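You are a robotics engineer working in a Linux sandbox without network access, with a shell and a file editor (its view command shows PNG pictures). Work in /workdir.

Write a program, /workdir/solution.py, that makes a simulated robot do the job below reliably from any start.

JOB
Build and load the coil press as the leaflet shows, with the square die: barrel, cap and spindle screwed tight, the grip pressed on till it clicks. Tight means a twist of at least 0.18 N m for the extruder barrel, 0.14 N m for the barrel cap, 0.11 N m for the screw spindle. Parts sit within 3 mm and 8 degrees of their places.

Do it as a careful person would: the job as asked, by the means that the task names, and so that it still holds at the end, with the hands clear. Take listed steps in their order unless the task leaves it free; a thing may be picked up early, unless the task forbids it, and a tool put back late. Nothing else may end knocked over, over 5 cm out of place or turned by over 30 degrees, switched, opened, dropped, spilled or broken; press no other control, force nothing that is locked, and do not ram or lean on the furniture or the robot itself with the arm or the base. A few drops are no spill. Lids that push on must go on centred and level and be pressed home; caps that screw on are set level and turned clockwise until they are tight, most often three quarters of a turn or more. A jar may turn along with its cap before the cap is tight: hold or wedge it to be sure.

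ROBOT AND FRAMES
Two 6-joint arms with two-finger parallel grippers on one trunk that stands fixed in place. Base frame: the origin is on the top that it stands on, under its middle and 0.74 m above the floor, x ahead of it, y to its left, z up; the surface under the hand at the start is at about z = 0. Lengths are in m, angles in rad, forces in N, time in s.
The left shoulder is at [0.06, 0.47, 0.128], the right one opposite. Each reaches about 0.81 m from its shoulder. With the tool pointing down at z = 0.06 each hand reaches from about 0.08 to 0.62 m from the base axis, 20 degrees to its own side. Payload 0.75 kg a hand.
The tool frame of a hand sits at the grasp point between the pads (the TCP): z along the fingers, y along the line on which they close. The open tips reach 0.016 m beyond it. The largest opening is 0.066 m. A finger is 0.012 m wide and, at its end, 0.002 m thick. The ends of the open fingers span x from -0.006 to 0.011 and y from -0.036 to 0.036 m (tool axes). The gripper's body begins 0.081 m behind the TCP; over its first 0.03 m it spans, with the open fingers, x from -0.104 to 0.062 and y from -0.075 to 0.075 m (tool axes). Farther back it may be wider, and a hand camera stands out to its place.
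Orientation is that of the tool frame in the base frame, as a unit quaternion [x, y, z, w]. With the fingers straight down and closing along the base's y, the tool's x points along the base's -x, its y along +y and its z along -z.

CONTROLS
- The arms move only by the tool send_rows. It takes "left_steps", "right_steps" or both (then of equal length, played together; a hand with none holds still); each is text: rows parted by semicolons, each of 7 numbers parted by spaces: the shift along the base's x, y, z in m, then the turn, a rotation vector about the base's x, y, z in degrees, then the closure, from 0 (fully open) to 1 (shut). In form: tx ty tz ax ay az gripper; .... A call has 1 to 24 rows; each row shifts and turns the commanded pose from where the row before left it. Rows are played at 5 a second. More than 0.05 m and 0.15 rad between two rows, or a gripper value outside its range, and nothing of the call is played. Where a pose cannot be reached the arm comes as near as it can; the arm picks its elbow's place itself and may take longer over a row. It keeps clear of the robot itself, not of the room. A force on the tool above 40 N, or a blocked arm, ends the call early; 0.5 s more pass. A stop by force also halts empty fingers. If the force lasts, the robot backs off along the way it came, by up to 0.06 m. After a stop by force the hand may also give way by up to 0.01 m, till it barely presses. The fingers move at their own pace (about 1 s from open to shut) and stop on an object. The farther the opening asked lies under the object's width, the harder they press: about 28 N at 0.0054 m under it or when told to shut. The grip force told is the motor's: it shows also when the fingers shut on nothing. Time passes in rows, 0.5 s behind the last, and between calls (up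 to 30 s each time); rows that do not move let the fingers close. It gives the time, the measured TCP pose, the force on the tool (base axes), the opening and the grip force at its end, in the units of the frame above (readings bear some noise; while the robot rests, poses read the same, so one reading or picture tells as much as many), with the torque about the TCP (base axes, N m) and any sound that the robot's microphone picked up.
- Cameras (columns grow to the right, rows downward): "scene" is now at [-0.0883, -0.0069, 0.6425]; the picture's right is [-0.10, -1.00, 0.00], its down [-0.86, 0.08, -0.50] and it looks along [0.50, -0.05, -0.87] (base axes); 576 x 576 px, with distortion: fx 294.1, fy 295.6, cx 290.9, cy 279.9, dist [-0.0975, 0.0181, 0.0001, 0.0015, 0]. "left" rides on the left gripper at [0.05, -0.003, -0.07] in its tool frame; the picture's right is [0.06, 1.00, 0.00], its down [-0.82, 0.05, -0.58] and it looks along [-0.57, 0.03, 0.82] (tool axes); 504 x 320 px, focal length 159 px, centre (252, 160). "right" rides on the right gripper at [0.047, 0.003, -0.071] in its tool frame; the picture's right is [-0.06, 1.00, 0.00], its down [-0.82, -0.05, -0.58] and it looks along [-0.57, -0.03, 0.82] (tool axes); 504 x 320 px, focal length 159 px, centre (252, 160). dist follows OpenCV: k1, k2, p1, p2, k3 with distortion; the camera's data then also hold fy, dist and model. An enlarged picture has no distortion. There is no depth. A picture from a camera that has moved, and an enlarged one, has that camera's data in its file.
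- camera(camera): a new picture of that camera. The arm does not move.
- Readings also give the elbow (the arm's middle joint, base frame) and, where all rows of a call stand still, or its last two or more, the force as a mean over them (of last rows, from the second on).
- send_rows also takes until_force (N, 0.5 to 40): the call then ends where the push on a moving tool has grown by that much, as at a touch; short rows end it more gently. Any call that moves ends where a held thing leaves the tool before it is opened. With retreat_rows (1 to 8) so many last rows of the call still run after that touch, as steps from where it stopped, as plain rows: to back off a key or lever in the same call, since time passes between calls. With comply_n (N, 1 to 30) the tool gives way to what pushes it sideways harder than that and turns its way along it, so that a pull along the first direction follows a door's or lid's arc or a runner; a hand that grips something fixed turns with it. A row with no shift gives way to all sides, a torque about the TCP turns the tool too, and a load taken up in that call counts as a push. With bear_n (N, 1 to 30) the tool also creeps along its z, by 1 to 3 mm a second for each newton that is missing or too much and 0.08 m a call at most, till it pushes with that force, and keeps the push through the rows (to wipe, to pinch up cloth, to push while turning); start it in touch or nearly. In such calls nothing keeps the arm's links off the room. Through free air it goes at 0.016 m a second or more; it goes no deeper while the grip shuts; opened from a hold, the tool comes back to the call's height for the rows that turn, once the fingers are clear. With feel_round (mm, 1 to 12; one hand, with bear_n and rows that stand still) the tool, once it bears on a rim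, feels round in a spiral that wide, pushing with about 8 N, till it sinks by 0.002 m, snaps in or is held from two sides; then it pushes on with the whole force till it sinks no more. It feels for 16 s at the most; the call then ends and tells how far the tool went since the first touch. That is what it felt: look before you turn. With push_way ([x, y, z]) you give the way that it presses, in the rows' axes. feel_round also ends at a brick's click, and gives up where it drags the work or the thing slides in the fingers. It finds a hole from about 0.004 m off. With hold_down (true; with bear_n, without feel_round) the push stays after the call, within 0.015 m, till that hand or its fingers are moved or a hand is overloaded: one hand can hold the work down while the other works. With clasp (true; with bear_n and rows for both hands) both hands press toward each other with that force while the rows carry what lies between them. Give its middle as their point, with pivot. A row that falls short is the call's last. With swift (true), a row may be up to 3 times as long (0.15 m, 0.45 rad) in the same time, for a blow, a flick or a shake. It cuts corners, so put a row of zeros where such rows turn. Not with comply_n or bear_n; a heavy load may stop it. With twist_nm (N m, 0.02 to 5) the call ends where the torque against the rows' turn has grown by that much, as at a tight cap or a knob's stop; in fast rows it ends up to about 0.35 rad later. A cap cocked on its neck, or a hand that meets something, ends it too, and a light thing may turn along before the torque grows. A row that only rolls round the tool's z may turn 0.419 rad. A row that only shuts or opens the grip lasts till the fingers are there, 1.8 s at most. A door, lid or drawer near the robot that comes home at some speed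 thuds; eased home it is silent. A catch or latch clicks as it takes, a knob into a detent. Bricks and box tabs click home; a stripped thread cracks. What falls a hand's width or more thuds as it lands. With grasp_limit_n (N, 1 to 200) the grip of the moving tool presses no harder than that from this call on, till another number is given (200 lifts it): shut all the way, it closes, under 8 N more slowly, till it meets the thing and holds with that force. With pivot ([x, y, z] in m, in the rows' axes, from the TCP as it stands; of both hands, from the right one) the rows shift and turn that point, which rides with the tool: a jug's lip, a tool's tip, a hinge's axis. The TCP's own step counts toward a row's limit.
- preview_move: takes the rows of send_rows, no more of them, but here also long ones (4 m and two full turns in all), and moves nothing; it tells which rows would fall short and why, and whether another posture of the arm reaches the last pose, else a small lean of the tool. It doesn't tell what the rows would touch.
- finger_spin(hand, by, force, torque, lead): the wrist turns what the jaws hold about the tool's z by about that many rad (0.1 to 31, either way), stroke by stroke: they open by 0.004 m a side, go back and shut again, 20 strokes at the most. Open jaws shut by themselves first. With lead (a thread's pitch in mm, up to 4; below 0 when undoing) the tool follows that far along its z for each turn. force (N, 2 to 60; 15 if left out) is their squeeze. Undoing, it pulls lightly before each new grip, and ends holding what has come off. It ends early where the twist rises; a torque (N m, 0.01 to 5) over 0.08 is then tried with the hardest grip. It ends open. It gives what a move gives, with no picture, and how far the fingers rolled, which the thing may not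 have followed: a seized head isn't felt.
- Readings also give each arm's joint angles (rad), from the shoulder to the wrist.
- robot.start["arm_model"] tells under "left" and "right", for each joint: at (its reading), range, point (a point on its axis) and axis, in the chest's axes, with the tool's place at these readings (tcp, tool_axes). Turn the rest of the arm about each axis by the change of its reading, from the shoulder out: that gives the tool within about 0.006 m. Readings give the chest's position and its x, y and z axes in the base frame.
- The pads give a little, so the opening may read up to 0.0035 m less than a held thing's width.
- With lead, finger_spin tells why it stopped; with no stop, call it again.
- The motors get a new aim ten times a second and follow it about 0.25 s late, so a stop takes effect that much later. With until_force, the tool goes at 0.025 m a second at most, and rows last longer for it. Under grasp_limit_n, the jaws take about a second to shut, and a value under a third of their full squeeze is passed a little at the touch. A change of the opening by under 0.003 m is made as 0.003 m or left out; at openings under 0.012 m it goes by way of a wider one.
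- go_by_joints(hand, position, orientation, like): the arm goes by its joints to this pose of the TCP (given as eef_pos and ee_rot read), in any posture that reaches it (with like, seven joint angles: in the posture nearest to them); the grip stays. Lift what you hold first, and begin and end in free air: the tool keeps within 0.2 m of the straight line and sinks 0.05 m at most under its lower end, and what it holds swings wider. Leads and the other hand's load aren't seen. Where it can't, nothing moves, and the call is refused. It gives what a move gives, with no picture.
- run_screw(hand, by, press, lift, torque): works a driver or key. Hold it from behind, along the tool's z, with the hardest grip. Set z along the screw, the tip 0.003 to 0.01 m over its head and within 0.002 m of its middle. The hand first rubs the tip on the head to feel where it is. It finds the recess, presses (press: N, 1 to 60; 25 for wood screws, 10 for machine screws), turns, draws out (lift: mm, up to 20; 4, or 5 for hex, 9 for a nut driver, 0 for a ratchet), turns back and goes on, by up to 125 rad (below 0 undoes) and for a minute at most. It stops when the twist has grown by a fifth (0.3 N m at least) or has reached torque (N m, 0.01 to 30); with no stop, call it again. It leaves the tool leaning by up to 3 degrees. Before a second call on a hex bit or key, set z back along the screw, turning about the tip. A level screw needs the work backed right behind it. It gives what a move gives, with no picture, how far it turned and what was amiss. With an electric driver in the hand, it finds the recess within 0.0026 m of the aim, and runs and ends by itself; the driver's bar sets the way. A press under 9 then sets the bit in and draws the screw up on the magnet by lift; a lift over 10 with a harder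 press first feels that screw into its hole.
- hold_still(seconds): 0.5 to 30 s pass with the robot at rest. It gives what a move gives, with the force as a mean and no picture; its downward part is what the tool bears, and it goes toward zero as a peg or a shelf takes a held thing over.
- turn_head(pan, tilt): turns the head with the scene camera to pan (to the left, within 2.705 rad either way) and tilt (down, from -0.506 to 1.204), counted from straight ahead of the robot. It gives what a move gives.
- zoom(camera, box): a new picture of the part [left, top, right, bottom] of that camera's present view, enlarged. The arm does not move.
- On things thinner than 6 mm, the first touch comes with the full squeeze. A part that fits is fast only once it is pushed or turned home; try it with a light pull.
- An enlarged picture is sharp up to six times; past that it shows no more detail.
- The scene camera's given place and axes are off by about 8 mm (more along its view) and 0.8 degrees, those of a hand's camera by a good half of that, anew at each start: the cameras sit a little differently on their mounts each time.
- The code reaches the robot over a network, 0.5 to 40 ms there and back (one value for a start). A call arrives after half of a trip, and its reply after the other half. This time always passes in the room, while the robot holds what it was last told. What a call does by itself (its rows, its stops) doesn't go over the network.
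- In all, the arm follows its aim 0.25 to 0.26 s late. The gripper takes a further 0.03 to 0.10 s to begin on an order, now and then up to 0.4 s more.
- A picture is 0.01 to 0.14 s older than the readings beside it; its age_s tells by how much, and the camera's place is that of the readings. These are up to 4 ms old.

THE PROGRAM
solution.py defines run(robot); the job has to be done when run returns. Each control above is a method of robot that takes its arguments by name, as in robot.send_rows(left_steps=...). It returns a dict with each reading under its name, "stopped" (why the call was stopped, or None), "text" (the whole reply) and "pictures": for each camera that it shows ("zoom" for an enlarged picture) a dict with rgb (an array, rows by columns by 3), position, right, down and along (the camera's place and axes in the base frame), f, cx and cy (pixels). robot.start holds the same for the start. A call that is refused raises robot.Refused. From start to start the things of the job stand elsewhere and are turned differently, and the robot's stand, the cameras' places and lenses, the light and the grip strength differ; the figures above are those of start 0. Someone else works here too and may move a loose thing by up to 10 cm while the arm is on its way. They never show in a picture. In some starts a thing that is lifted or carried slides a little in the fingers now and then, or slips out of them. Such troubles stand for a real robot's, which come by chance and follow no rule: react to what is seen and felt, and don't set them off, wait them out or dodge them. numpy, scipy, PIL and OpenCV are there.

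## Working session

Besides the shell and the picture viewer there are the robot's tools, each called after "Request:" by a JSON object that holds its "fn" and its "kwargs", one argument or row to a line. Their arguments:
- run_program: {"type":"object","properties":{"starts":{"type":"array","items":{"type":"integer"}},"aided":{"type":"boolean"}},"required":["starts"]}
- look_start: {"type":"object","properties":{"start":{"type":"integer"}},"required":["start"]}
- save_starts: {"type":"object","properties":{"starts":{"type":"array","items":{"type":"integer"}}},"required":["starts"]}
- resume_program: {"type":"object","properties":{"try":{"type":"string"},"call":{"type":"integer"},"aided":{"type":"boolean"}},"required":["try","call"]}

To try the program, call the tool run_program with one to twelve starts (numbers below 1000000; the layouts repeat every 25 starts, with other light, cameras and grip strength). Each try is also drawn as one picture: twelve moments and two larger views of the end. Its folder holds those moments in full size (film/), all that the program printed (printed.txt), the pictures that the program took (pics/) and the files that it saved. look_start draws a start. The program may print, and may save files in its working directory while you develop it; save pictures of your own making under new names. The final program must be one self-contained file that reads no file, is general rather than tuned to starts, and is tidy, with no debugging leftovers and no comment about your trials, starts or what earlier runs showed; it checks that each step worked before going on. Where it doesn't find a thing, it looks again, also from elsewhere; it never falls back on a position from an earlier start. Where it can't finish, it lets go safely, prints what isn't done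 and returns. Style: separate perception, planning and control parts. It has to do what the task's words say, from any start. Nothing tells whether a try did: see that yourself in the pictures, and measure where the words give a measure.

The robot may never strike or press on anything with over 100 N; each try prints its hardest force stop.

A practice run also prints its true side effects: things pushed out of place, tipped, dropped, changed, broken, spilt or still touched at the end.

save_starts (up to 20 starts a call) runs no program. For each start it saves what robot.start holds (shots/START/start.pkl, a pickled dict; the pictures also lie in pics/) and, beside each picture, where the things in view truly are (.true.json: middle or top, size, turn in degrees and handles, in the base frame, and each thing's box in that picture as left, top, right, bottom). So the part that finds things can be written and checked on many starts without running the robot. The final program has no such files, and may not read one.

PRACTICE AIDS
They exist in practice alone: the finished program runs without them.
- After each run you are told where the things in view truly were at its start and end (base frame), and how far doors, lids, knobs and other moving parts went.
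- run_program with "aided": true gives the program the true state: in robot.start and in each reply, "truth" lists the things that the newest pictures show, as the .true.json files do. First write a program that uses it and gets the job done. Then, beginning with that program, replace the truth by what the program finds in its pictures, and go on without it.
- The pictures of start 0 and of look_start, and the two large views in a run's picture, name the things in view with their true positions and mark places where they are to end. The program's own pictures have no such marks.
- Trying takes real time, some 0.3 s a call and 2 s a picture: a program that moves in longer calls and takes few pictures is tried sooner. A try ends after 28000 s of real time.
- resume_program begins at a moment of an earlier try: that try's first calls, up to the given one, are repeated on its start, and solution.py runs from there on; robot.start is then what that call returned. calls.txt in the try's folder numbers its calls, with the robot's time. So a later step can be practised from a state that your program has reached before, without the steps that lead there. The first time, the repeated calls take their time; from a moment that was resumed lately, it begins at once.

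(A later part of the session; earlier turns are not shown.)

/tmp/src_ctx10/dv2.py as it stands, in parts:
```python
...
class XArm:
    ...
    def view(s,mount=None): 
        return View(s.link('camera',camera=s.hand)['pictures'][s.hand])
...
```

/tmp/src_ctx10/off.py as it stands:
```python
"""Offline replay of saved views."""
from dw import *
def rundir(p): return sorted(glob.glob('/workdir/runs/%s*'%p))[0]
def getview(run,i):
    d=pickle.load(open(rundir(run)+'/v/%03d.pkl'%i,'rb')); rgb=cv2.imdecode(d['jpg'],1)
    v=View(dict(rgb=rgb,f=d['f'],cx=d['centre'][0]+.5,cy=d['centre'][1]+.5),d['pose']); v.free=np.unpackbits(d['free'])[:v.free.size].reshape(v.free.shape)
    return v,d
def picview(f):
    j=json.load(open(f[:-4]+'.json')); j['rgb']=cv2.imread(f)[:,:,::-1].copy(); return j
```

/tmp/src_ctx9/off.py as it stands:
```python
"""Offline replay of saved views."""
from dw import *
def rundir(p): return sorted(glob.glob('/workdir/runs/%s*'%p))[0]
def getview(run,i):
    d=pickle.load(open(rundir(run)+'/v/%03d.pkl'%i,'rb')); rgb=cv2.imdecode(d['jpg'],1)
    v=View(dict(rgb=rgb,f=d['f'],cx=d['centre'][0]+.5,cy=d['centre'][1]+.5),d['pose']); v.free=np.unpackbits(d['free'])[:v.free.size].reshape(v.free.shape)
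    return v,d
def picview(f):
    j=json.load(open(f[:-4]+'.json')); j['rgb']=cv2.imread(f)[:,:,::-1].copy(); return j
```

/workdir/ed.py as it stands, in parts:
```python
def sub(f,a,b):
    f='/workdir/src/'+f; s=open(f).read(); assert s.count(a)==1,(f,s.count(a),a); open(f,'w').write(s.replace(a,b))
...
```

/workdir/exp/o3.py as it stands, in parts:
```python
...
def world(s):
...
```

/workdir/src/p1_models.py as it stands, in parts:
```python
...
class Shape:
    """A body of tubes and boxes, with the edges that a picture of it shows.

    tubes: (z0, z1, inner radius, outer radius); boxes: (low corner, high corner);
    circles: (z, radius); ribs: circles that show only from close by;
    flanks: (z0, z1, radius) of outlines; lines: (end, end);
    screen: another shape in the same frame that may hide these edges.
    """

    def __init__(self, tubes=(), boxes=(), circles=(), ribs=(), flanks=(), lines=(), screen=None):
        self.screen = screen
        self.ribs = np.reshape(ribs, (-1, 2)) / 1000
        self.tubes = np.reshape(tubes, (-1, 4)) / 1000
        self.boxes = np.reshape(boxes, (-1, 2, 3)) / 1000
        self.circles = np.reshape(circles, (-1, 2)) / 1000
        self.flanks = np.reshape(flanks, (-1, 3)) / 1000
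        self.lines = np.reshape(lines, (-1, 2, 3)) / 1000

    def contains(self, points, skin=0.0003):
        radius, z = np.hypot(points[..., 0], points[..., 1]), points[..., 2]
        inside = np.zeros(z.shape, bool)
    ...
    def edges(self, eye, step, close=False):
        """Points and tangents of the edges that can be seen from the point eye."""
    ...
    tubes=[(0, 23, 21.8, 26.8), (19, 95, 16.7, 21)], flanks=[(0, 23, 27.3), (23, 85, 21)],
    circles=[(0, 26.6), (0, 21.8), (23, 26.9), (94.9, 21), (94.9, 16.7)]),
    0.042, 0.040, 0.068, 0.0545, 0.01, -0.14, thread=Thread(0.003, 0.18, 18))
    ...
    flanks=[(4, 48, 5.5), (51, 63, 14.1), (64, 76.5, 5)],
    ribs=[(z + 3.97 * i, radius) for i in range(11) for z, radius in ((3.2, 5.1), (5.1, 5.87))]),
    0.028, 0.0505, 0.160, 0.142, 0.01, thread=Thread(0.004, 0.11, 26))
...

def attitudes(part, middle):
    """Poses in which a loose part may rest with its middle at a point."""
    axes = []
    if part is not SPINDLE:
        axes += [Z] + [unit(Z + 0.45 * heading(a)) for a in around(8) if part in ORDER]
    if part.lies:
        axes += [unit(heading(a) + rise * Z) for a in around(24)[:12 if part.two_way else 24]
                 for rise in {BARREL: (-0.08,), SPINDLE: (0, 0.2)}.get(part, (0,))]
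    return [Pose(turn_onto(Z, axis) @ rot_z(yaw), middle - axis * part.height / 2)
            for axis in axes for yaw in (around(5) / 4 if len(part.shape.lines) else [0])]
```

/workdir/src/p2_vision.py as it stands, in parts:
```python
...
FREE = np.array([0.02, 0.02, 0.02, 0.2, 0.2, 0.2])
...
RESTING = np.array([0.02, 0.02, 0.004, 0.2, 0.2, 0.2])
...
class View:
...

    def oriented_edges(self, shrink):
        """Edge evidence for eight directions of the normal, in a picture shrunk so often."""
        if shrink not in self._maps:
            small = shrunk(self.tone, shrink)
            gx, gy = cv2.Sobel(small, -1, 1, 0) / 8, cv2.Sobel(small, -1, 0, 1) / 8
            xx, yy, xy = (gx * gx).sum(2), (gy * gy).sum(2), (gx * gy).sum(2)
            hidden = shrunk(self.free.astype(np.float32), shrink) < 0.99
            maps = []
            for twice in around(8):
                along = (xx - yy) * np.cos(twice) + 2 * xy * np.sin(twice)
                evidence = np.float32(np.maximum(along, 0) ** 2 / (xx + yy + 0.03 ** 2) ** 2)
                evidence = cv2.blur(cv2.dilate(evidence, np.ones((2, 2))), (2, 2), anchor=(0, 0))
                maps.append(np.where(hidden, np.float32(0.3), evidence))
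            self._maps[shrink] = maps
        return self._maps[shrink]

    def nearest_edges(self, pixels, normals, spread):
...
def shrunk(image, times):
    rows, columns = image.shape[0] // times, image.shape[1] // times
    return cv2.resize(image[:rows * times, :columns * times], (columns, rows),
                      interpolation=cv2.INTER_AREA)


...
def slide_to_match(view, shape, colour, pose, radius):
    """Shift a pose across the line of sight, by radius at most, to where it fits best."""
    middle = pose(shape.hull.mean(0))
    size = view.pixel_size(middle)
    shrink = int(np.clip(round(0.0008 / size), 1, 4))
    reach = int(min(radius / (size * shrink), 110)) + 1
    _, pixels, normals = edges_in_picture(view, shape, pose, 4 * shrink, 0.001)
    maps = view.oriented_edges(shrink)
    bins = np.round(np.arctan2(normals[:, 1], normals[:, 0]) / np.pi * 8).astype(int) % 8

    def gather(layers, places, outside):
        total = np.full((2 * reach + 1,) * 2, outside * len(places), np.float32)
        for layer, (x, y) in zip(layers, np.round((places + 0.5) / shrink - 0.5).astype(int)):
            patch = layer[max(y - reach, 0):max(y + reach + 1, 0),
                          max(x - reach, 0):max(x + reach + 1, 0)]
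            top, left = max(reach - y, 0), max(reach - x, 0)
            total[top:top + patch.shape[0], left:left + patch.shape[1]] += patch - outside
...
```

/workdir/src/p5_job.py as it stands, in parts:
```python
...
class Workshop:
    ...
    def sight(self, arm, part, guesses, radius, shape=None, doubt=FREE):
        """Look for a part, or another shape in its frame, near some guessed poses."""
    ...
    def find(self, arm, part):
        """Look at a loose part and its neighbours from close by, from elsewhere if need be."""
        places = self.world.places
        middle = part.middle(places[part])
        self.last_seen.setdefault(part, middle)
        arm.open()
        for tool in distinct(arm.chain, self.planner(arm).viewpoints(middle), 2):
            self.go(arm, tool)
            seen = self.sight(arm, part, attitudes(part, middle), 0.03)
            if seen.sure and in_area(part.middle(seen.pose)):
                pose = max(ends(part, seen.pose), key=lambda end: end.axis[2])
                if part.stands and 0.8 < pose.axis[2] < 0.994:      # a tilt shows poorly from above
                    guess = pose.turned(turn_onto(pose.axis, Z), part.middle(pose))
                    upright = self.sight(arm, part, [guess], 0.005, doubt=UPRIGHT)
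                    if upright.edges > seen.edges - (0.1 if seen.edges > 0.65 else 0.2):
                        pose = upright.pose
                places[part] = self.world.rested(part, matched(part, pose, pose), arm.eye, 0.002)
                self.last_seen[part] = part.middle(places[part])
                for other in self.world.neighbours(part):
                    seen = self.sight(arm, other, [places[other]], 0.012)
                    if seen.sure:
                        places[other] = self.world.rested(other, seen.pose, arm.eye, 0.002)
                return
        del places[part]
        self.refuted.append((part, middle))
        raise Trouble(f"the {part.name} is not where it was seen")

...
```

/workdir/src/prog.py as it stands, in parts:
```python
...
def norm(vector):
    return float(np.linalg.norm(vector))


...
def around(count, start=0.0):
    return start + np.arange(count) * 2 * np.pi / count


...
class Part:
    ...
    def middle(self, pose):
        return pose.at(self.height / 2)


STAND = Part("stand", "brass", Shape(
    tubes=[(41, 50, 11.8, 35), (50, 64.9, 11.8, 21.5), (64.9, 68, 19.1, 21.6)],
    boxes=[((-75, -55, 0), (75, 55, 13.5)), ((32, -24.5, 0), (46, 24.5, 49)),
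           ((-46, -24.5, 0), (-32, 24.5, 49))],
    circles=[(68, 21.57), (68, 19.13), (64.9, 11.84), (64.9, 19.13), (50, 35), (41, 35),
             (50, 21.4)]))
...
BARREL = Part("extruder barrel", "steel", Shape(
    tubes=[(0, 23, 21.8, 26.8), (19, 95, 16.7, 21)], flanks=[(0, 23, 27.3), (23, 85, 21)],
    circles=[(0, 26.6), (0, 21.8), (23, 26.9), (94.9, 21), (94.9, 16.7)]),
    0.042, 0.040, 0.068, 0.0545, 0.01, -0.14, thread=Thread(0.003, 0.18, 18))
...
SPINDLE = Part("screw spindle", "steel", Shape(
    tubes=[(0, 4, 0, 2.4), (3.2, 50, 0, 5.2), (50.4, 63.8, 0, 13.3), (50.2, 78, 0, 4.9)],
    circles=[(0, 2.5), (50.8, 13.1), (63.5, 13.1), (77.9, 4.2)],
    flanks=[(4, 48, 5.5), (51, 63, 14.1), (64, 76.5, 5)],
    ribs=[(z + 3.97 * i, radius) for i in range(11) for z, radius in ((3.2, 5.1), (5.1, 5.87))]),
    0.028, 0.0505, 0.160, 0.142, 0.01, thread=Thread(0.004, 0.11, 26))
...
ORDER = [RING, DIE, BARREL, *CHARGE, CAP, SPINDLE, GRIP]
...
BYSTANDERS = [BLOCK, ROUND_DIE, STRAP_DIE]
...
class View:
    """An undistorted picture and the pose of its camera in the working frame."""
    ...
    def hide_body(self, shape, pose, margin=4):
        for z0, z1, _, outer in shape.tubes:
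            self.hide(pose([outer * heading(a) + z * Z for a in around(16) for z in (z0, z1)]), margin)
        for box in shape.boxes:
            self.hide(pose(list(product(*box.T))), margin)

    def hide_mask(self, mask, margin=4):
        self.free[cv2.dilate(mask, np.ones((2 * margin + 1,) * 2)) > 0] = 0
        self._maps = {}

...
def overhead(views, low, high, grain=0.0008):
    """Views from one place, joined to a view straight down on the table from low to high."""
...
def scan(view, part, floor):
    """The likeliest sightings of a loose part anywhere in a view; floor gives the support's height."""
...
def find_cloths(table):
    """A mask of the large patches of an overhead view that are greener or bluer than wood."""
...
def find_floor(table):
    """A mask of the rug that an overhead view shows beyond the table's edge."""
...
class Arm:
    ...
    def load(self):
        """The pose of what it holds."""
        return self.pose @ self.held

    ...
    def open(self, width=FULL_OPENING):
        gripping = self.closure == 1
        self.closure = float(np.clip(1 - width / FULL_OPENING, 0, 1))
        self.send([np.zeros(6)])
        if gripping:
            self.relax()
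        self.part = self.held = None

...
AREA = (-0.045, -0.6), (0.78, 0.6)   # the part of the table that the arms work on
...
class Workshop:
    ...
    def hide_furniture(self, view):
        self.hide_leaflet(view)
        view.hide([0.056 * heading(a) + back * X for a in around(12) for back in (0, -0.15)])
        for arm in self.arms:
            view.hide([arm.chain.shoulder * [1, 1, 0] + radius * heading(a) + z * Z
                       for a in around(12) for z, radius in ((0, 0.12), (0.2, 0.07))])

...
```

```bash
cd /workdir && cat > /tmp/e.py <<'EOF'
from ed import *
sub('p1_models.py','''    screen: another shape in the same frame that may hide these edges.
    """

    def __init__(self, tubes=(), boxes=(), circles=(), ribs=(), flanks=(), lines=(), screen=None):
        self.screen = screen
''','''    screen: another shape in the same frame that may hide these edges.
    """

    def __init__(self, tubes=(), boxes=(), circles=(), ribs=(), flanks=(), lines=(), screen=None,
                 shiny=False):
        self.screen, self.shiny = screen, shiny
''')
sub('p1_models.py','''(23, 26.9), (94.9, 21), (94.9, 16.7)]),''','''(23, 26.9), (94.9, 21), (94.9, 16.7)], shiny=True),''')
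sub('p1_models.py','''    ribs=[(z + 3.97 * i, radius) for i in range(11) for z, radius in ((3.2, 5.1), (5.1, 5.87))]),''','''    ribs=[(z + 3.97 * i, radius) for i in range(11) for z, radius in ((3.2, 5.1), (5.1, 5.87))],
    shiny=True),''')
sub('p1_models.py','''def attitudes(part, middle):
    """Poses in which a loose part may rest with its middle at a point."""''','''def attitudes(part, middle, count=24):
    """Poses in which a loose part may rest with its middle at a point, lying in so many ways."""''')
sub('p1_models.py','''for a in around(24)[:12 if part.two_way else 24]''','''for a in around(count)[:count // (1 + part.two_way)]''')
sub('p2_vision.py','''    def oriented_edges(self, shrink):
        """Edge evidence for eight directions of the normal, in a picture shrunk so often."""
        if shrink not in self._maps:
            small = shrunk(self.tone, shrink)
''','''    def oriented_edges(self, shrink, crisp=False):
        """Edge evidence for eight directions of the normal, in a picture shrunk so often.

        With crisp, soft shading like that of polished metal does not count.
        """
        if (shrink, crisp) not in self._maps:
            small = shrunk(self.tone, shrink)
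            if crisp:
                small = small - cv2.GaussianBlur(small, (0, 0), 2.5)
''')
sub('p2_vision.py','''            self._maps[shrink] = maps
        return self._maps[shrink]
''','''            self._maps[shrink, crisp] = maps
        return self._maps[shrink, crisp]
''')
sub('p2_vision.py','''    maps = view.oriented_edges(shrink)
''','''    maps = view.oriented_edges(shrink, shape.shiny)
''')
sub('p5_job.py','''            seen = self.sight(arm, part, attitudes(part, middle), 0.03)
            if seen.sure and in_area''','''            guesses = attitudes(part, middle, 24 if part.stands else 72)
            for doubt in (RESTING, FREE)[part.stands:]:
                if (seen := self.sight(arm, part, guesses, 0.03, doubt=doubt)).sure:
                    break
            if seen.sure and in_area''')
EOF
PYTHONPATH=. python /tmp/e.py && ./mk.sh; ls runs/053_start167/pics | head -30; head -22 runs/053_start167/calls.txt | cut -c1-150; ls shots; ls runs | tail -40
```

```text
000_left.json
000_left.png
000_right.json
000_right.png
000_scene.json
000_scene.png
002_scene.json
002_scene.png
009_zoom.json
009_zoom.png
010_zoom.json
010_zoom.png
011_zoom.json
011_zoom.png
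012_zoom.json
012_zoom.png
013_zoom.json
013_zoom.png
014_zoom.json
014_zoom.png
015_zoom.json
015_zoom.png
017_zoom.json
017_zoom.png
018_zoom.json
018_zoom.png
019_zoom.json
019_zoom.png
020_zoom.json
020_zoom.png
1 1.8 s turn_head
2 1.8 s camera
3 7.2 s send_rows
4 11.7 s send_rows
5 17.0 s send_rows
6 19.5 s send_rows
7 19.5 s zoom
8 19.6 s zoom
9 19.6 s zoom
10 19.6 s zoom
11 19.6 s zoom
12 19.7 s zoom
13 26.3 s zoom
14 26.3 s zoom
15 26.4 s zoom
16 26.4 s zoom
17 26.4 s zoom
18 26.4 s zoom
19 61.8 s send_rows
20 66.0 s send_rows
21 66.0 s zoom
22 72.0 s send_rows
0
1
10
11
12
13
14
15
16
17
18
19
2
20
21
22
23
24
25
26
27
3
4
5
6
7
8
9
041_start0
042_start0
043_start0
044_start0
045_start0
046_start0
047_start0
047_start3
048_start0
049_start100
049_start101
049_start103
049_start108
049_start110
049_start115
050_start125
050_start126
050_start128
050_start133
050_start135
050_start140
051_start151
051_start152
051_start153
051_start160
051_start164
051_start165
052_start151
053_start167
053_start177
053_start179
053_start180
053_start181
053_start182
053_start184
053_start185
053_start188
053_start190
053_start194
053_start197
```

```bash
cd /workdir && ls runs/053_start167/pics | grep png | head -20 | tr '\n' ' '; cat > exp/q1.py <<'EOF'
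import sys; sys.path.insert(0,'/workdir/src')
from off import *
import prog
class R: Refused=Exception
for d in sorted(glob.glob('/workdir/runs/05[13]*'))[int(sys.argv[1])::2]:
    w=pickle.load(open(d+'/ck_setup.pkl','rb'))
    fs=[f for f in sorted(glob.glob(d+'/pics/*_zoom.png'))]
    ps=[picview(f) for f in fs[:12]]
    views=[View(p,w.scene.pose) for p in ps[6:12]]
    s=int(d.split('start')[1])%25
    T={t['name']:t for t in json.load(open(f'/workdir/shots/{s}/pics/000_scene.true.json'))['things']}
    e0=w.world.places[STAND].p-T['extruder stand']['centre']; e0[2]=0
    out=[]
    for shiny in (False,True):
        BARREL.shape.shiny=SPINDLE.shape.shiny=shiny
        table=overhead(views,*AREA); w.hide_furniture(table); table.hide_body(STAND.shape,w.world.places[STAND])
        table.hide_mask(find_cloths(table)|find_floor(table))
        for p in ORDER+BYSTANDERS:
            if p.colour!='steel' and p in w.world.places: table.hide_body(p.shape,w.world.places[p],1)
        for p in (BARREL,SPINDLE):
            r=sorted(scan(table,p,w.world.floor),key=lambda x:-x.score)
            if p.name in T:
                out.append('%s %s'%(p.name[-6:],[(int(1000*norm(p.middle(x.pose)-e0-T[p.name]['centre'])),round(x.score,2)) for x in r[:2]]))
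            if r[0].score>.4: table.hide_body(p.shape,r[0].pose,1)
    print(d[-8:],' | '.join(out),flush=True)
EOF
export OMP_NUM_THREADS=1; (timeout 550 python exp/q1.py 0 > /tmp/q0.txt 2>&1 &  timeout 550 python exp/q1.py 1 > /tmp/q1.txt 2>&1; wait); cat /tmp/q0.txt /tmp/q1.txt
```

```text
000_left.png 000_right.png 000_scene.png 002_scene.png 009_zoom.png 010_zoom.png 011_zoom.png 012_zoom.png 013_zoom.png 014_zoom.png 015_zoom.png 017_zoom.png 018_zoom.png 019_zoom.png 020_zoom.png 021_zoom.png 025_zoom.png 029_zoom.png 036_zoom.png 040_zoom.png start151 barrel [(0, 0.75), (133, 0.41)] | pindle [(5, 0.5), (747, 0.42)] | barrel [(12, 0.62), (132, 0.41)] | pindle [(5, 0.57), (777, 0.39)]
start153 barrel [(8, 0.54), (21, 0.32)] | pindle [(7, 0.39), (41, 0.39)] | barrel [(8, 0.54), (46, 0.33)] | pindle [(3, 0.45), (30, 0.39)]
start164 barrel [(2, 0.74), (73, 0.43)] | pindle [(2, 0.62), (30, 0.38)] | barrel [(2, 0.74), (73, 0.43)] | pindle [(2, 0.62), (36, 0.4)]
start167 barrel [(4, 0.55), (568, 0.32)] | pindle [(2, 0.56), (16, 0.41)] | barrel [(4, 0.55), (273, 0.35)] | pindle [(2, 0.56), (606, 0.33)]
start179 barrel [(7, 0.47), (98, 0.34)] | pindle [(8, 0.44), (19, 0.33)] | barrel [(7, 0.47), (76, 0.36)] | pindle [(9, 0.44), (345, 0.33)]
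start181 barrel [(3, 0.74), (26, 0.39)] | pindle [(6, 0.52), (20, 0.39)] | barrel [(3, 0.74), (357, 0.33)] | pindle [(7, 0.52), (14, 0.42)]
start184 barrel [(1, 0.74), (37, 0.37)] | pindle [(3, 0.6), (12, 0.41)] | barrel [(1, 0.74), (37, 0.37)] | pindle [(4, 0.6), (13, 0.4)]
start188 barrel [(6, 0.64), (162, 0.39)] | pindle [(5, 0.56), (617, 0.34)] | barrel [(6, 0.64), (217, 0.35)] | pindle [(5, 0.56), (454, 0.31)]
start194 barrel [(6, 0.77), (25, 0.36)] | pindle [(4, 0.49), (847, 0.31)] | barrel [(5, 0.79), (106, 0.35)] | pindle [(4, 0.49), (851, 0.31)]
start152 barrel [(3, 0.56), (486, 0.34)] | pindle [(4, 0.61), (20, 0.37)] | barrel [(3, 0.56), (482, 0.34)] | pindle [(4, 0.61), (20, 0.35)]
start160 barrel [(4, 0.67), (475, 0.35)] | pindle [(4, 0.48), (28, 0.31)] | barrel [(4, 0.67), (15, 0.32)] | pindle [(4, 0.48), (676, 0.3)]
start165 barrel [(7, 0.69), (33, 0.36)] | pindle [(12, 0.49), (23, 0.32)] | barrel [(7, 0.7), (32, 0.33)] | pindle [(12, 0.49), (29, 0.38)]
start177 barrel [(6, 0.6), (21, 0.31)] | pindle [(4, 0.52), (24, 0.36)] | barrel [(6, 0.6), (21, 0.32)] | pindle [(3, 0.52), (520, 0.28)]
start180 barrel [(3, 0.67), (36, 0.38)] | pindle [(34, 0.37), (39, 0.31)] | barrel [(14, 0.58), (422, 0.38)] | pindle [(13, 0.39), (6, 0.35)]
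start182 barrel [(3, 0.77), (34, 0.35)] | pindle [(3, 0.47), (150, 0.33)] | barrel [(3, 0.77), (31, 0.33)] | pindle [(3, 0.48), (33, 0.41)]
start185 barrel [(4, 0.58), (468, 0.36)] | pindle [(4, 0.55), (714, 0.31)] | barrel [(4, 0.58), (468, 0.36)] | pindle [(4, 0.55), (724, 0.31)]
start190 barrel [(3, 0.68), (30, 0.34)] | pindle [(12, 0.5), (28, 0.36)] | barrel [(3, 0.68), (28, 0.34)] | pindle [(12, 0.5), (30, 0.42)]
start197 barrel [(4, 0.67), (21, 0.36)] | pindle [(9, 0.61), (22, 0.32)] | barrel [(4, 0.67), (48, 0.35)] | pindle [(9, 0.61), (22, 0.32)]
```

Request:
{"fn": "run_program", "kwargs": {
  "starts": [167,179,180,181,185,188,211,212,216,218,220,221],
  "aided": true
}}

```text
start 167: the program ran to its end; ended at 1652 s after 799 calls; force stops 0; side effects: none; picture: runs/054_start167/film.png
truly, at the start (base frame, m): extruder stand middle [0.458, -0.138, 0.046], turned 168.0 degrees; sealing ring middle [0.49, -0.345, 0.023], turned 90.0 degrees; square die middle [0.58, -0.295, 0.023], turned 90.0 degrees; terracotta clay plug middle [0.413, 0.012, 0.024], turned 33.0 degrees; white clay plug middle [0.405, 0.127, 0.024], turned -30.0 degrees; extruder piston middle [0.664, 0.041, 0.01], turned 132.0 degrees; extruder barrel middle [0.388, -0.332, 0.032], turned 79.0 degrees; barrel cap middle [0.474, 0.154, 0.023], turned 17.0 degrees; screw spindle middle [0.475, 0.235, 0.024], turned -27.0 degrees; black hand grip middle [0.622, 0.198, 0.022], turned -170.0 degrees; coil press leaflet middle [0.245, -0.033, 0.133], turned 89.0 degrees; strap die middle [0.58, -0.225, 0.023], turned 90.0 degrees; coil press ware board middle [0.51, -0.075, 0.02], turned 90.0 degrees; round die middle [0.58, -0.365, 0.023], turned 90.0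 degrees; blue towel middle [0.323, -0.541, 0.019], its own corners [[0.266, -0.623, 0.001], [0.216, -0.476, 0.002], [0.312, -0.466, 0.029], [0.437, -0.581, 0.001]], 25% lying open; teal t-shirt middle [0.382, 0.415, 0.035], its own corners (two of the hem, then the upper outer ends) [[0.462, 0.409, 0.002], [0.383, 0.389, 0.001], [0.364, 0.513, 0.001], [0.442, 0.342, 0.003]], the middle of its top edge [0.289, 0.467, 0.002], 18% lying open
truly, at the end (base frame, m): extruder stand middle [0.457, -0.138, 0.046], turned 168.0 degrees; sealing ring middle [0.456, -0.138, 0.064], turned 141.0 degrees; terracotta clay plug middle [0.458, -0.138, 0.098], turned 8.0 degrees; white clay plug middle [0.458, -0.138, 0.122], turned -84.0 degrees; extruder piston middle [0.458, -0.138, 0.144], turned 39.0 degrees; extruder barrel middle [0.457, -0.138, 0.114], turned -4.0 degrees; barrel cap middle [0.457, -0.138, 0.162], turned 177.0 degrees; screw spindle middle [0.457, -0.138, 0.193], turned -30.0 degrees; black hand grip middle [0.457, -0.138, 0.227], turned 94.0 degrees; blue towel middle [0.323, -0.541, 0.019], its own corners [[0.266, -0.623, 0.001], [0.216, -0.476, 0.002], [0.312, -0.466, 0.029], [0.437, -0.581, 0.001]], 25% lying open; teal t-shirt middle [0.382, 0.415, 0.035], its own corners (two of the hem, then the upper outer ends) [[0.462, 0.409, 0.002], [0.383, 0.389, 0.001], [0.364, 0.513, 0.001], [0.442, 0.342, 0.003]], the middle of its top edge [0.289, 0.467, 0.002], 18% lying open; folded teal t-shirt middle [0.545, 0.668, 0.031], turned 91.0 degrees; folded teal t-shirt middle [0.537, 0.663, 0.01], turned 89.0 degrees; round die middle [0.579, -0.365, 0.023], turned 90.0 degrees
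#76 Trouble: the fingers missed the sealing ring.
#88 Trouble: the fingers missed the sealing ring.
#100 Trouble: the fingers missed the sealing ring.
#112 Trouble: the fingers missed the sealing ring.
#124 Trouble: the fingers missed the sealing ring.
#136 Trouble: the fingers missed the sealing ring.
#171 The sealing ring is in place.
#198 The square die is in place.
#300 The extruder barrel is down and turns no more under a twist of 0.23 N m.
#302 The extruder barrel is in place.
#332 The terracotta clay plug is in place.
#386 The white clay plug is in place.
#443 The extruder piston is in place.
#566 The barrel cap is down and turns no more under a twist of 0.18 N m.
#568 The barrel cap is in place.
#611 The screw spindle is not in its seat.
#736 The screw spindle is down and turns no more under a twist of 0.14 N m.
#738 The screw spindle is in place.
#797 The black hand grip is in place.
#797 The coil press is built and loaded.

start 179: the program ran to its end; ended at 1664 s after 822 calls; force stops 0; side effects: none; picture: runs/054_start179/film.png
truly, at the start (base frame, m): extruder stand middle [0.547, -0.071, 0.046], turned 91.0 degrees; sealing ring middle [0.512, -0.342, 0.023], turned 91.0 degrees; square die middle [0.601, -0.29, 0.023], turned 91.0 degrees; terracotta clay plug middle [0.435, -0.033, 0.024], turned 168.0 degrees; white clay plug middle [0.61, 0.038, 0.024], turned 93.0 degrees; extruder piston middle [0.538, 0.117, 0.022], turned -100.0 degrees; extruder barrel middle [0.368, -0.244, 0.025], turned -171.0 degrees; barrel cap middle [0.415, 0.087, 0.023], turned 151.0 degrees; screw spindle middle [0.341, 0.164, 0.012], turned -111.0 degrees; black hand grip middle [0.594, 0.261, 0.022], turned 106.0 degrees; coil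 press leaflet middle [0.233, -0.094, 0.133], turned 91.0 degrees; coil press ware board middle [0.527, -0.071, 0.02], turned 91.0 degrees; teal t-shirt middle [0.382, 0.415, 0.035], its own corners (two of the hem, then the upper outer ends) [[0.462, 0.409, 0.002], [0.383, 0.389, 0.001], [0.364, 0.513, 0.001], [0.442, 0.342, 0.003]], the middle of its top edge [0.289, 0.467, 0.002], 18% lying open; strap die middle [0.599, -0.22, 0.023], turned 91.0 degrees; blue towel middle [0.323, -0.541, 0.019], its own corners [[0.266, -0.623, 0.001], [0.216, -0.476, 0.002], [0.312, -0.466, 0.029], [0.437, -0.581, 0.001]], 25% lying open; round die middle [0.602, -0.36, 0.023], turned 91.0 degrees
truly, at the end (base frame, m): extruder stand middle [0.543, -0.072, 0.046], turned 93.0 degrees; terracotta clay plug middle [0.542, -0.072, 0.098], turned 118.0 degrees; white clay plug middle [0.542, -0.071, 0.122], turned -11.0 degrees; extruder piston middle [0.542, -0.072, 0.144], turned 141.0 degrees; extruder barrel middle [0.543, -0.072, 0.114], turned -12.0 degrees; barrel cap middle [0.543, -0.072, 0.162], turned -1.0 degrees; screw spindle middle [0.543, -0.072, 0.193], turned 141.0 degrees; black hand grip middle [0.543, -0.072, 0.227], turned 62.0 degrees; blue towel middle [0.323, -0.541, 0.019], its own corners [[0.266, -0.623, 0.001], [0.216, -0.476, 0.002], [0.312, -0.466, 0.029], [0.437, -0.581, 0.001]], 25% lying open; teal t-shirt middle [0.382, 0.415, 0.035], its own corners (two of the hem, then the upper outer ends) [[0.462, 0.409, 0.002], [0.383, 0.389, 0.001], [0.364, 0.513, 0.001], [0.442, 0.342, 0.003]], the middle of its top edge [0.289, 0.467, 0.002], 18% lying open; folded teal t-shirt middle [0.545, 0.668, 0.031], turned 91.0 degrees; folded teal t-shirt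 middle [0.537, 0.663, 0.01], turned 89.0 degrees
#94 The sealing ring stayed on the rim.
#110 The sealing ring stayed on the rim.
#133 The sealing ring is in place.
#160 The square die is in place.
#191 Trouble: stopped in row 8 (right hand): the held thing left the tool; the commanded pose is now the measured one.
#192 Trouble: the extruder barrel slipped out of the fingers.
#320 The extruder barrel is down and turns no more under a twist of 0.23 N m.
#322 The extruder barrel is in place.
#352 The terracotta clay plug is in place.
#407 The white clay plug is in place.
#466 The extruder piston is in place.
#620 The barrel cap is down and turns no more under a twist of 0.18 N m.
#622 The barrel cap is in place.
#759 The screw spindle is down and turns no more under a twist of 0.14 N m.
#761 The screw spindle is in place.
#820 The black hand grip is in place.
#820 The coil press is built and loaded.

start 180: the program ran to its end; ended at 1948 s after 973 calls; force stops 2, the hardest at 40 N; side effects: none; picture: runs/054_start180/film.png
truly, at the start (base frame, m): extruder stand middle [0.535, -0.034, 0.046], turned -88.0 degrees; sealing ring middle [0.49, -0.345, 0.023], turned 90.0 degrees; square die middle [0.58, -0.295, 0.023], turned 90.0 degrees; terracotta clay plug middle [0.477, 0.115, 0.024], turned -91.0 degrees; white clay plug middle [0.418, 0.052, 0.024], turned -167.0 degrees; extruder piston middle [0.577, 0.155, 0.022], turned 178.0 degrees; extruder barrel middle [0.395, -0.325, 0.036], turned 139.0 degrees; barrel cap middle [0.651, 0.135, 0.02], turned 180.0 degrees; screw spindle middle [0.356, 0.158, 0.012], turned -133.0 degrees; black hand grip middle [0.385, 0.237, 0.022], turned 5.0 degrees; coil press leaflet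 middle [0.23, -0.075, 0.133], turned 90.0 degrees; coil press ware board middle [0.51, -0.075, 0.02], turned 90.0 degrees; strap die middle [0.58, -0.225, 0.023], turned 90.0 degrees; teal t-shirt middle [0.382, 0.415, 0.035], its own corners (two of the hem, then the upper outer ends) [[0.462, 0.409, 0.002], [0.383, 0.389, 0.001], [0.364, 0.513, 0.001], [0.442, 0.341, 0.003]], the middle of its top edge [0.289, 0.467, 0.002], 18% lying open; blue towel middle [0.322, -0.541, 0.019], its own corners [[0.266, -0.623, 0.001], [0.216, -0.476, 0.002], [0.312, -0.466, 0.029], [0.437, -0.581, 0.001]], 25% lying open
truly, at the end (base frame, m): extruder stand middle [0.533, -0.035, 0.046], turned -87.0 degrees; sealing ring middle [0.532, -0.034, 0.064], turned -1.0 degrees; terracotta clay plug middle [0.534, -0.035, 0.098], turned -33.0 degrees; white clay plug middle [0.533, -0.035, 0.122], turned -94.0 degrees; extruder piston middle [0.533, -0.035, 0.144], turned -150.0 degrees; extruder barrel middle [0.533, -0.035, 0.114], turned 77.0 degrees; barrel cap middle [0.533, -0.035, 0.161], turned -91.0 degrees; screw spindle middle [0.533, -0.035, 0.193], turned 95.0 degrees; black hand grip middle [0.533, -0.035, 0.227], turned -91.0 degrees; blue towel middle [0.322, -0.541, 0.019], its own corners [[0.266, -0.623, 0.001], [0.216, -0.476, 0.002], [0.312, -0.466, 0.029], [0.437, -0.581, 0.001]], 25% lying open; teal t-shirt middle [0.382, 0.415, 0.035], its own corners (two of the hem, then the upper outer ends) [[0.462, 0.409, 0.002], [0.383, 0.389, 0.001], [0.364, 0.513, 0.001], [0.442, 0.341, 0.003]], the middle of its top edge [0.289, 0.467, 0.002], 18% lying open; folded teal t-shirt middle [0.546, 0.668, 0.031], turned 91.0 degrees; folded teal t-shirt middle [0.537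, 0.663, 0.01], turned 89.0 degrees; round die middle [0.579, -0.366, 0.023], turned 90.0 degrees
#100 The sealing ring is not in its seat.
#136 The sealing ring is in place.
#168 The square die is in place.
#404 The extruder barrel is down and turns no more under a twist of 0.23 N m.
#406 The extruder barrel is in place.
#438 The terracotta clay plug stayed on the rim.
#464 The terracotta clay plug is in place.
#499 The white clay plug is in place.
#535 The extruder piston is in place.
#546 Trouble: the barrel cap does not lie as it was seen.
#600 Trouble: stopped in row 8 (right hand): the held thing left the tool; the commanded pose is now the measured one.
#601 Trouble: the barrel cap slipped out of the fingers.
#621 Trouble: the barrel cap slipped out of the fingers.
#747 The barrel cap is down and turns no more under a twist of 0.18 N m.
#749 The barrel cap is in place.
#912 The screw spindle is down and turns no more under a twist of 0.14 N m.
#914 The screw spindle is in place.
#971 The black hand grip is in place.
#971 The coil press is built and loaded.

start 181: the program ran to its end; ended at 1679 s after 782 calls; force stops 0; side effects: none; picture: runs/054_start181/film.png
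truly, at the start (base frame, m): extruder stand middle [0.549, -0.059, 0.046], turned 88.0 degrees; sealing ring middle [0.497, -0.327, 0.023], turned 88.0 degrees; square die middle [0.589, -0.281, 0.023], turned 88.0 degrees; terracotta clay plug middle [0.41, 0.117, 0.024], turned -86.0 degrees; white clay plug middle [0.381, 0.053, 0.016], turned 87.0 degrees; extruder piston middle [0.638, 0.101, 0.022], turned 121.0 degrees; extruder barrel middle [0.444, -0.225, 0.037], turned 72.0 degrees; barrel cap middle [0.53, 0.118, 0.023], turned -16.0 degrees; screw spindle middle [0.533, 0.296, 0.016], turned 112.0 degrees; black hand grip middle [0.601, 0.228, 0.022], turned -64.0 degrees; coil press leaflet middle [0.23, -0.022, 0.133], turned 80.0 degrees; coil press ware board middle [0.529, -0.058, 0.02], turned 88.0 degrees; strap die middle [0.592, -0.211, 0.023], turned 88.0 degrees; round die middle [0.586, -0.351, 0.023], turned 88.0 degrees; teal t-shirt middle [0.382, 0.415, 0.035], its own corners (two of the hem, then the upper outer ends) [[0.462, 0.409, 0.002], [0.383, 0.389, 0.001], [0.364, 0.513, 0.001], [0.442, 0.341, 0.003]], the middle of its top edge [0.289, 0.467, 0.002], 18% lying open; blue towel middle [0.322, -0.541, 0.019], its own corners [[0.266, -0.623, 0.001], [0.216, -0.476, 0.002], [0.312, -0.466, 0.029], [0.437, -0.581, 0.001]], 25% lying open
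truly, at the end (base frame, m): extruder stand middle [0.547, -0.059, 0.046], turned 89.0 degrees; sealing ring middle [0.548, -0.06, 0.064], turned -105.0 degrees; square die middle [0.548, -0.059, 0.081], turned 176.0 degrees; terracotta clay plug middle [0.547, -0.059, 0.098], turned -110.0 degrees; white clay plug middle [0.547, -0.06, 0.122], turned -79.0 degrees; extruder piston middle [0.547, -0.06, 0.144], turned 73.0 degrees; extruder barrel middle [0.547, -0.059, 0.114], turned 16.0 degrees; barrel cap middle [0.547, -0.059, 0.162], turned 125.0 degrees; screw spindle middle [0.547, -0.059, 0.193], turned -148.0 degrees; black hand grip middle [0.547, -0.059, 0.227], turned -160.0 degrees; blue towel middle [0.322, -0.541, 0.019], its own corners [[0.266, -0.623, 0.001], [0.216, -0.476, 0.002], [0.312, -0.466, 0.029], [0.437, -0.581, 0.001]], 25% lying open; teal t-shirt middle [0.382, 0.415, 0.035], its own corners (two of the hem, then the upper outer ends) [[0.462, 0.409, 0.002], [0.383, 0.389, 0.001], [0.364, 0.513, 0.001], [0.442, 0.341, 0.003]], the middle of its top edge [0.289, 0.467, 0.002], 18% lying open; folded teal t-shirt middle [0.546, 0.668, 0.031], turned 91.0 degrees; folded teal t-shirt middle [0.537, 0.663, 0.01], turned 89.0 degrees; round die middle [0.586, -0.351, 0.023], turned 88.0 degrees
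#80 Trouble: stopped in row 5 (right hand): the held thing left the tool; the commanded pose is now the measured one.
#81 Trouble: the sealing ring slipped out of the fingers.
#122 The sealing ring is in place.
#155 The square die is in place.
#257 The extruder barrel is down and turns no more under a twist of 0.23 N m.
#259 The extruder barrel is in place.
#289 The terracotta clay plug is in place.
#346 The white clay plug is in place.
#356 Trouble: the extruder piston is not where it was seen.
#416 The extruder piston is in place.
#540 The barrel cap is down and turns no more under a twist of 0.18 N m.
#542 The barrel cap is in place.
#701 The screw spindle is down and turns no more under a twist of 0.14 N m.
#703 The screw spindle is in place.
#736 Trouble: the black hand grip is not where it was seen.
#780 The black hand grip is in place.
#780 The coil press is built and loaded.

start 185: the program ran to its end; ended at 3199 s after 1804 calls; force stops 0; side effects: none; picture: runs/054_start185/film.png
truly, at the start (base frame, m): extruder stand middle [0.479, -0.107, 0.046], turned 155.0 degrees; sealing ring middle [0.49, -0.345, 0.023], turned 90.0 degrees; square die middle [0.58, -0.295, 0.023], turned 90.0 degrees; terracotta clay plug middle [0.675, 0.029, 0.012], turned -36.0 degrees; white clay plug middle [0.417, 0.027, 0.024], turned 37.0 degrees; extruder piston middle [0.503, 0.048, 0.022], turned -107.0 degrees; extruder barrel middle [0.652, -0.33, 0.032], turned 6.0 degrees; barrel cap middle [0.408, 0.11, 0.023], turned 134.0 degrees; screw spindle middle [0.331, 0.238, 0.012], turned 159.0 degrees; black hand grip middle [0.583, 0.225, 0.022], turned -102.0 degrees; coil press leaflet middle [0.206, -0.119, 0.133], turned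 102.0 degrees; round die middle [0.58, -0.365, 0.023], turned 90.0 degrees; strap die middle [0.58, -0.225, 0.023], turned 90.0 degrees; coil press ware board middle [0.51, -0.075, 0.02], turned 90.0 degrees; blue towel middle [0.322, -0.541, 0.019], its own corners [[0.266, -0.623, 0.001], [0.216, -0.476, 0.002], [0.312, -0.466, 0.029], [0.437, -0.581, 0.001]], 25% lying open; teal t-shirt middle [0.382, 0.415, 0.035], its own corners (two of the hem, then the upper outer ends) [[0.462, 0.409, 0.002], [0.383, 0.389, 0.001], [0.364, 0.513, 0.001], [0.442, 0.341, 0.003]], the middle of its top edge [0.289, 0.467, 0.002], 18% lying open
truly, at the end (base frame, m): extruder stand middle [0.481, -0.108, 0.046], turned 154.0 degrees; sealing ring middle [0.482, -0.109, 0.064], turned 64.0 degrees; terracotta clay plug middle [0.482, -0.107, 0.098], turned -131.0 degrees; white clay plug middle [0.481, -0.108, 0.122], turned -1.0 degrees; extruder piston middle [0.481, -0.108, 0.144], turned -153.0 degrees; extruder barrel middle [0.481, -0.108, 0.114], turned 20.0 degrees; barrel cap middle [0.481, -0.108, 0.162], turned -125.0 degrees; screw spindle middle [0.481, -0.108, 0.193], turned 124.0 degrees; black hand grip middle [0.416, 0.099, 0.022], turned 17.0 degrees; blue towel middle [0.322, -0.541, 0.019], its own corners [[0.266, -0.623, 0.001], [0.216, -0.476, 0.002], [0.312, -0.466, 0.029], [0.437, -0.581, 0.001]], 25% lying open; teal t-shirt middle [0.382, 0.415, 0.035], its own corners (two of the hem, then the upper outer ends) [[0.462, 0.409, 0.002], [0.383, 0.389, 0.001], [0.364, 0.513, 0.001], [0.442, 0.341, 0.003]], the middle of its top edge [0.289, 0.467, 0.002], 18% lying open; folded teal t-shirt middle [0.546, 0.668, 0.031], turned 91.0 degrees; folded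 teal t-shirt middle [0.537, 0.663, 0.01], turned 89.0 degrees; round die middle [0.58, -0.366, 0.023], turned 90.0 degrees
#88 The sealing ring stayed on the rim.
#113 The sealing ring is not in its seat.
#149 The sealing ring is in place.
#172 The square die stayed on the rim.
#180 Trouble: the square die sat awry in the fingers.
#209 The square die is in place.
#319 The extruder barrel is down and turns no more under a twist of 0.23 N m.
#321 The extruder barrel is in place.
#370 The terracotta clay plug is in place.
#422 The white clay plug is in place.
#474 The extruder piston is in place.
#578 The barrel cap is down and turns no more under a twist of 0.18 N m.
#580 The barrel cap is in place.
#701 The screw spindle is down and turns no more under a twist of 0.14 N m.
#703 The screw spindle is in place.
#797 Trouble: no grasp of the black hand grip reaches the press.
#866 Trouble: the fingers missed the black hand grip.
#922 Trouble: the fingers missed the black hand grip.
#954 Trouble: the fingers missed the black hand grip.
#1053 Trouble: no grasp of the black hand grip reaches the press.
#1150 Trouble: no grasp of the black hand grip reaches the press.
#1180 Trouble: the fingers missed the black hand grip.
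#1271 Trouble: no grasp of the black hand grip reaches the press.
#1361 Trouble: no grasp of the black hand grip reaches the press.
#1433 Trouble: the fingers missed the black hand grip.
#1486 Trouble: the fingers missed the black hand grip.
#1573 Trouble: no grasp of the black hand grip reaches the press.
#1605 Trouble: the fingers missed the black hand grip.
#1703 Trouble: no hand can take the black hand grip as it lies.
#1802 Trouble: no grasp of the black hand grip reaches the press.
#1802 Stopped: the black hand grip could not be built in. Not built in: black hand grip.

start 188: the program ran to its end; ended at 1273 s after 612 calls; force stops 0; side effects: none; picture: runs/054_start188/film.png
truly, at the start (base frame, m): extruder stand middle [0.15, -0.051, 0.046], turned -111.0 degrees; sealing ring middle [0.21, 0.245, 0.023], turned -90.0 degrees; square die middle [0.12, 0.195, 0.023], turned -90.0 degrees; terracotta clay plug middle [0.295, 0.002, 0.024], turned 165.0 degrees; white clay plug middle [0.31, -0.113, 0.024], turned 72.0 degrees; extruder piston middle [0.149, -0.203, 0.022], turned 116.0 degrees; extruder barrel middle [0.209, 0.125, 0.037], turned -134.0 degrees; barrel cap middle [0.03, -0.27, 0.011], turned 174.0 degrees; screw spindle middle [0.361, -0.302, 0.012], turned -21.0 degrees; black hand grip middle [0.185, -0.291, 0.022], turned 80.0 degrees; coil press leaflet middle [0.484, 0.014, 0.133], turned -87.0 degrees; coil press ware board middle [0.19, -0.025, 0.02], turned -90.0 degrees; strap die middle [0.12, 0.125, 0.023], turned -90.0 degrees; teal t-shirt middle [0.318, -0.515, 0.035], its own corners (two of the hem, then the upper outer ends) [[0.238, -0.509, 0.002], [0.317, -0.489, 0.001], [0.336, -0.613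, 0.001], [0.258, -0.442, 0.003]], the middle of its top edge [0.411, -0.567, 0.002], 18% lying open; round die middle [0.12, 0.265, 0.023], turned -90.0 degrees; blue towel middle [0.377, 0.441, 0.019], its own corners [[0.434, 0.523, 0.001], [0.484, 0.376, 0.002], [0.388, 0.366, 0.029], [0.263, 0.481, 0.001]], 25% lying open
truly, at the end (base frame, m): extruder stand middle [0.15, -0.052, 0.046], turned -111.0 degrees; sealing ring middle [0.15, -0.052, 0.065], turned -126.0 degrees; terracotta clay plug middle [0.149, -0.052, 0.098], turned 171.0 degrees; white clay plug middle [0.15, -0.053, 0.122], turned 98.0 degrees; extruder barrel middle [0.15, -0.052, 0.115], turned -42.0 degrees; barrel cap middle [0.15, -0.052, 0.161], turned -27.0 degrees; screw spindle middle [0.15, -0.052, 0.193], turned -20.0 degrees; black hand grip middle [0.15, -0.052, 0.227], turned 30.0 degrees; teal t-shirt middle [0.318, -0.515, 0.035], its own corners (two of the hem, then the upper outer ends) [[0.238, -0.509, 0.002], [0.317, -0.489, 0.001], [0.336, -0.613, 0.001], [0.258, -0.442, 0.003]], the middle of its top edge [0.411, -0.567, 0.002], 18% lying open; blue towel middle [0.377, 0.441, 0.019], its own corners [[0.434, 0.523, 0.001], [0.484, 0.376, 0.002], [0.388, 0.366, 0.029], [0.263, 0.481, 0.001]], 25% lying open; folded teal t-shirt middle [0.155, -0.768, 0.031], turned -89.0 degrees; folded teal t-shirt middle [0.163, -0.763, 0.01], turned -91.0 degrees
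#111 The sealing ring is in place.
#153 The square die is in place.
#270 The extruder barrel is down and turns no more under a twist of 0.23 N m.
#272 The extruder barrel is in place.
#302 The terracotta clay plug is in place.
#331 The white clay plug is in place.
#360 The extruder piston is in place.
#461 The barrel cap is down and turns no more under a twist of 0.18 N m.
#463 The barrel cap is in place.
#576 The screw spindle is down and turns no more under a twist of 0.14 N m.
#578 The screw spindle is in place.
#609 The black hand grip is in place.
#609 The coil press is built and loaded.

start 211: the program ran to its end; ended at 1650 s after 748 calls; force stops 0; side effects: none; picture: runs/054_start211/film.png
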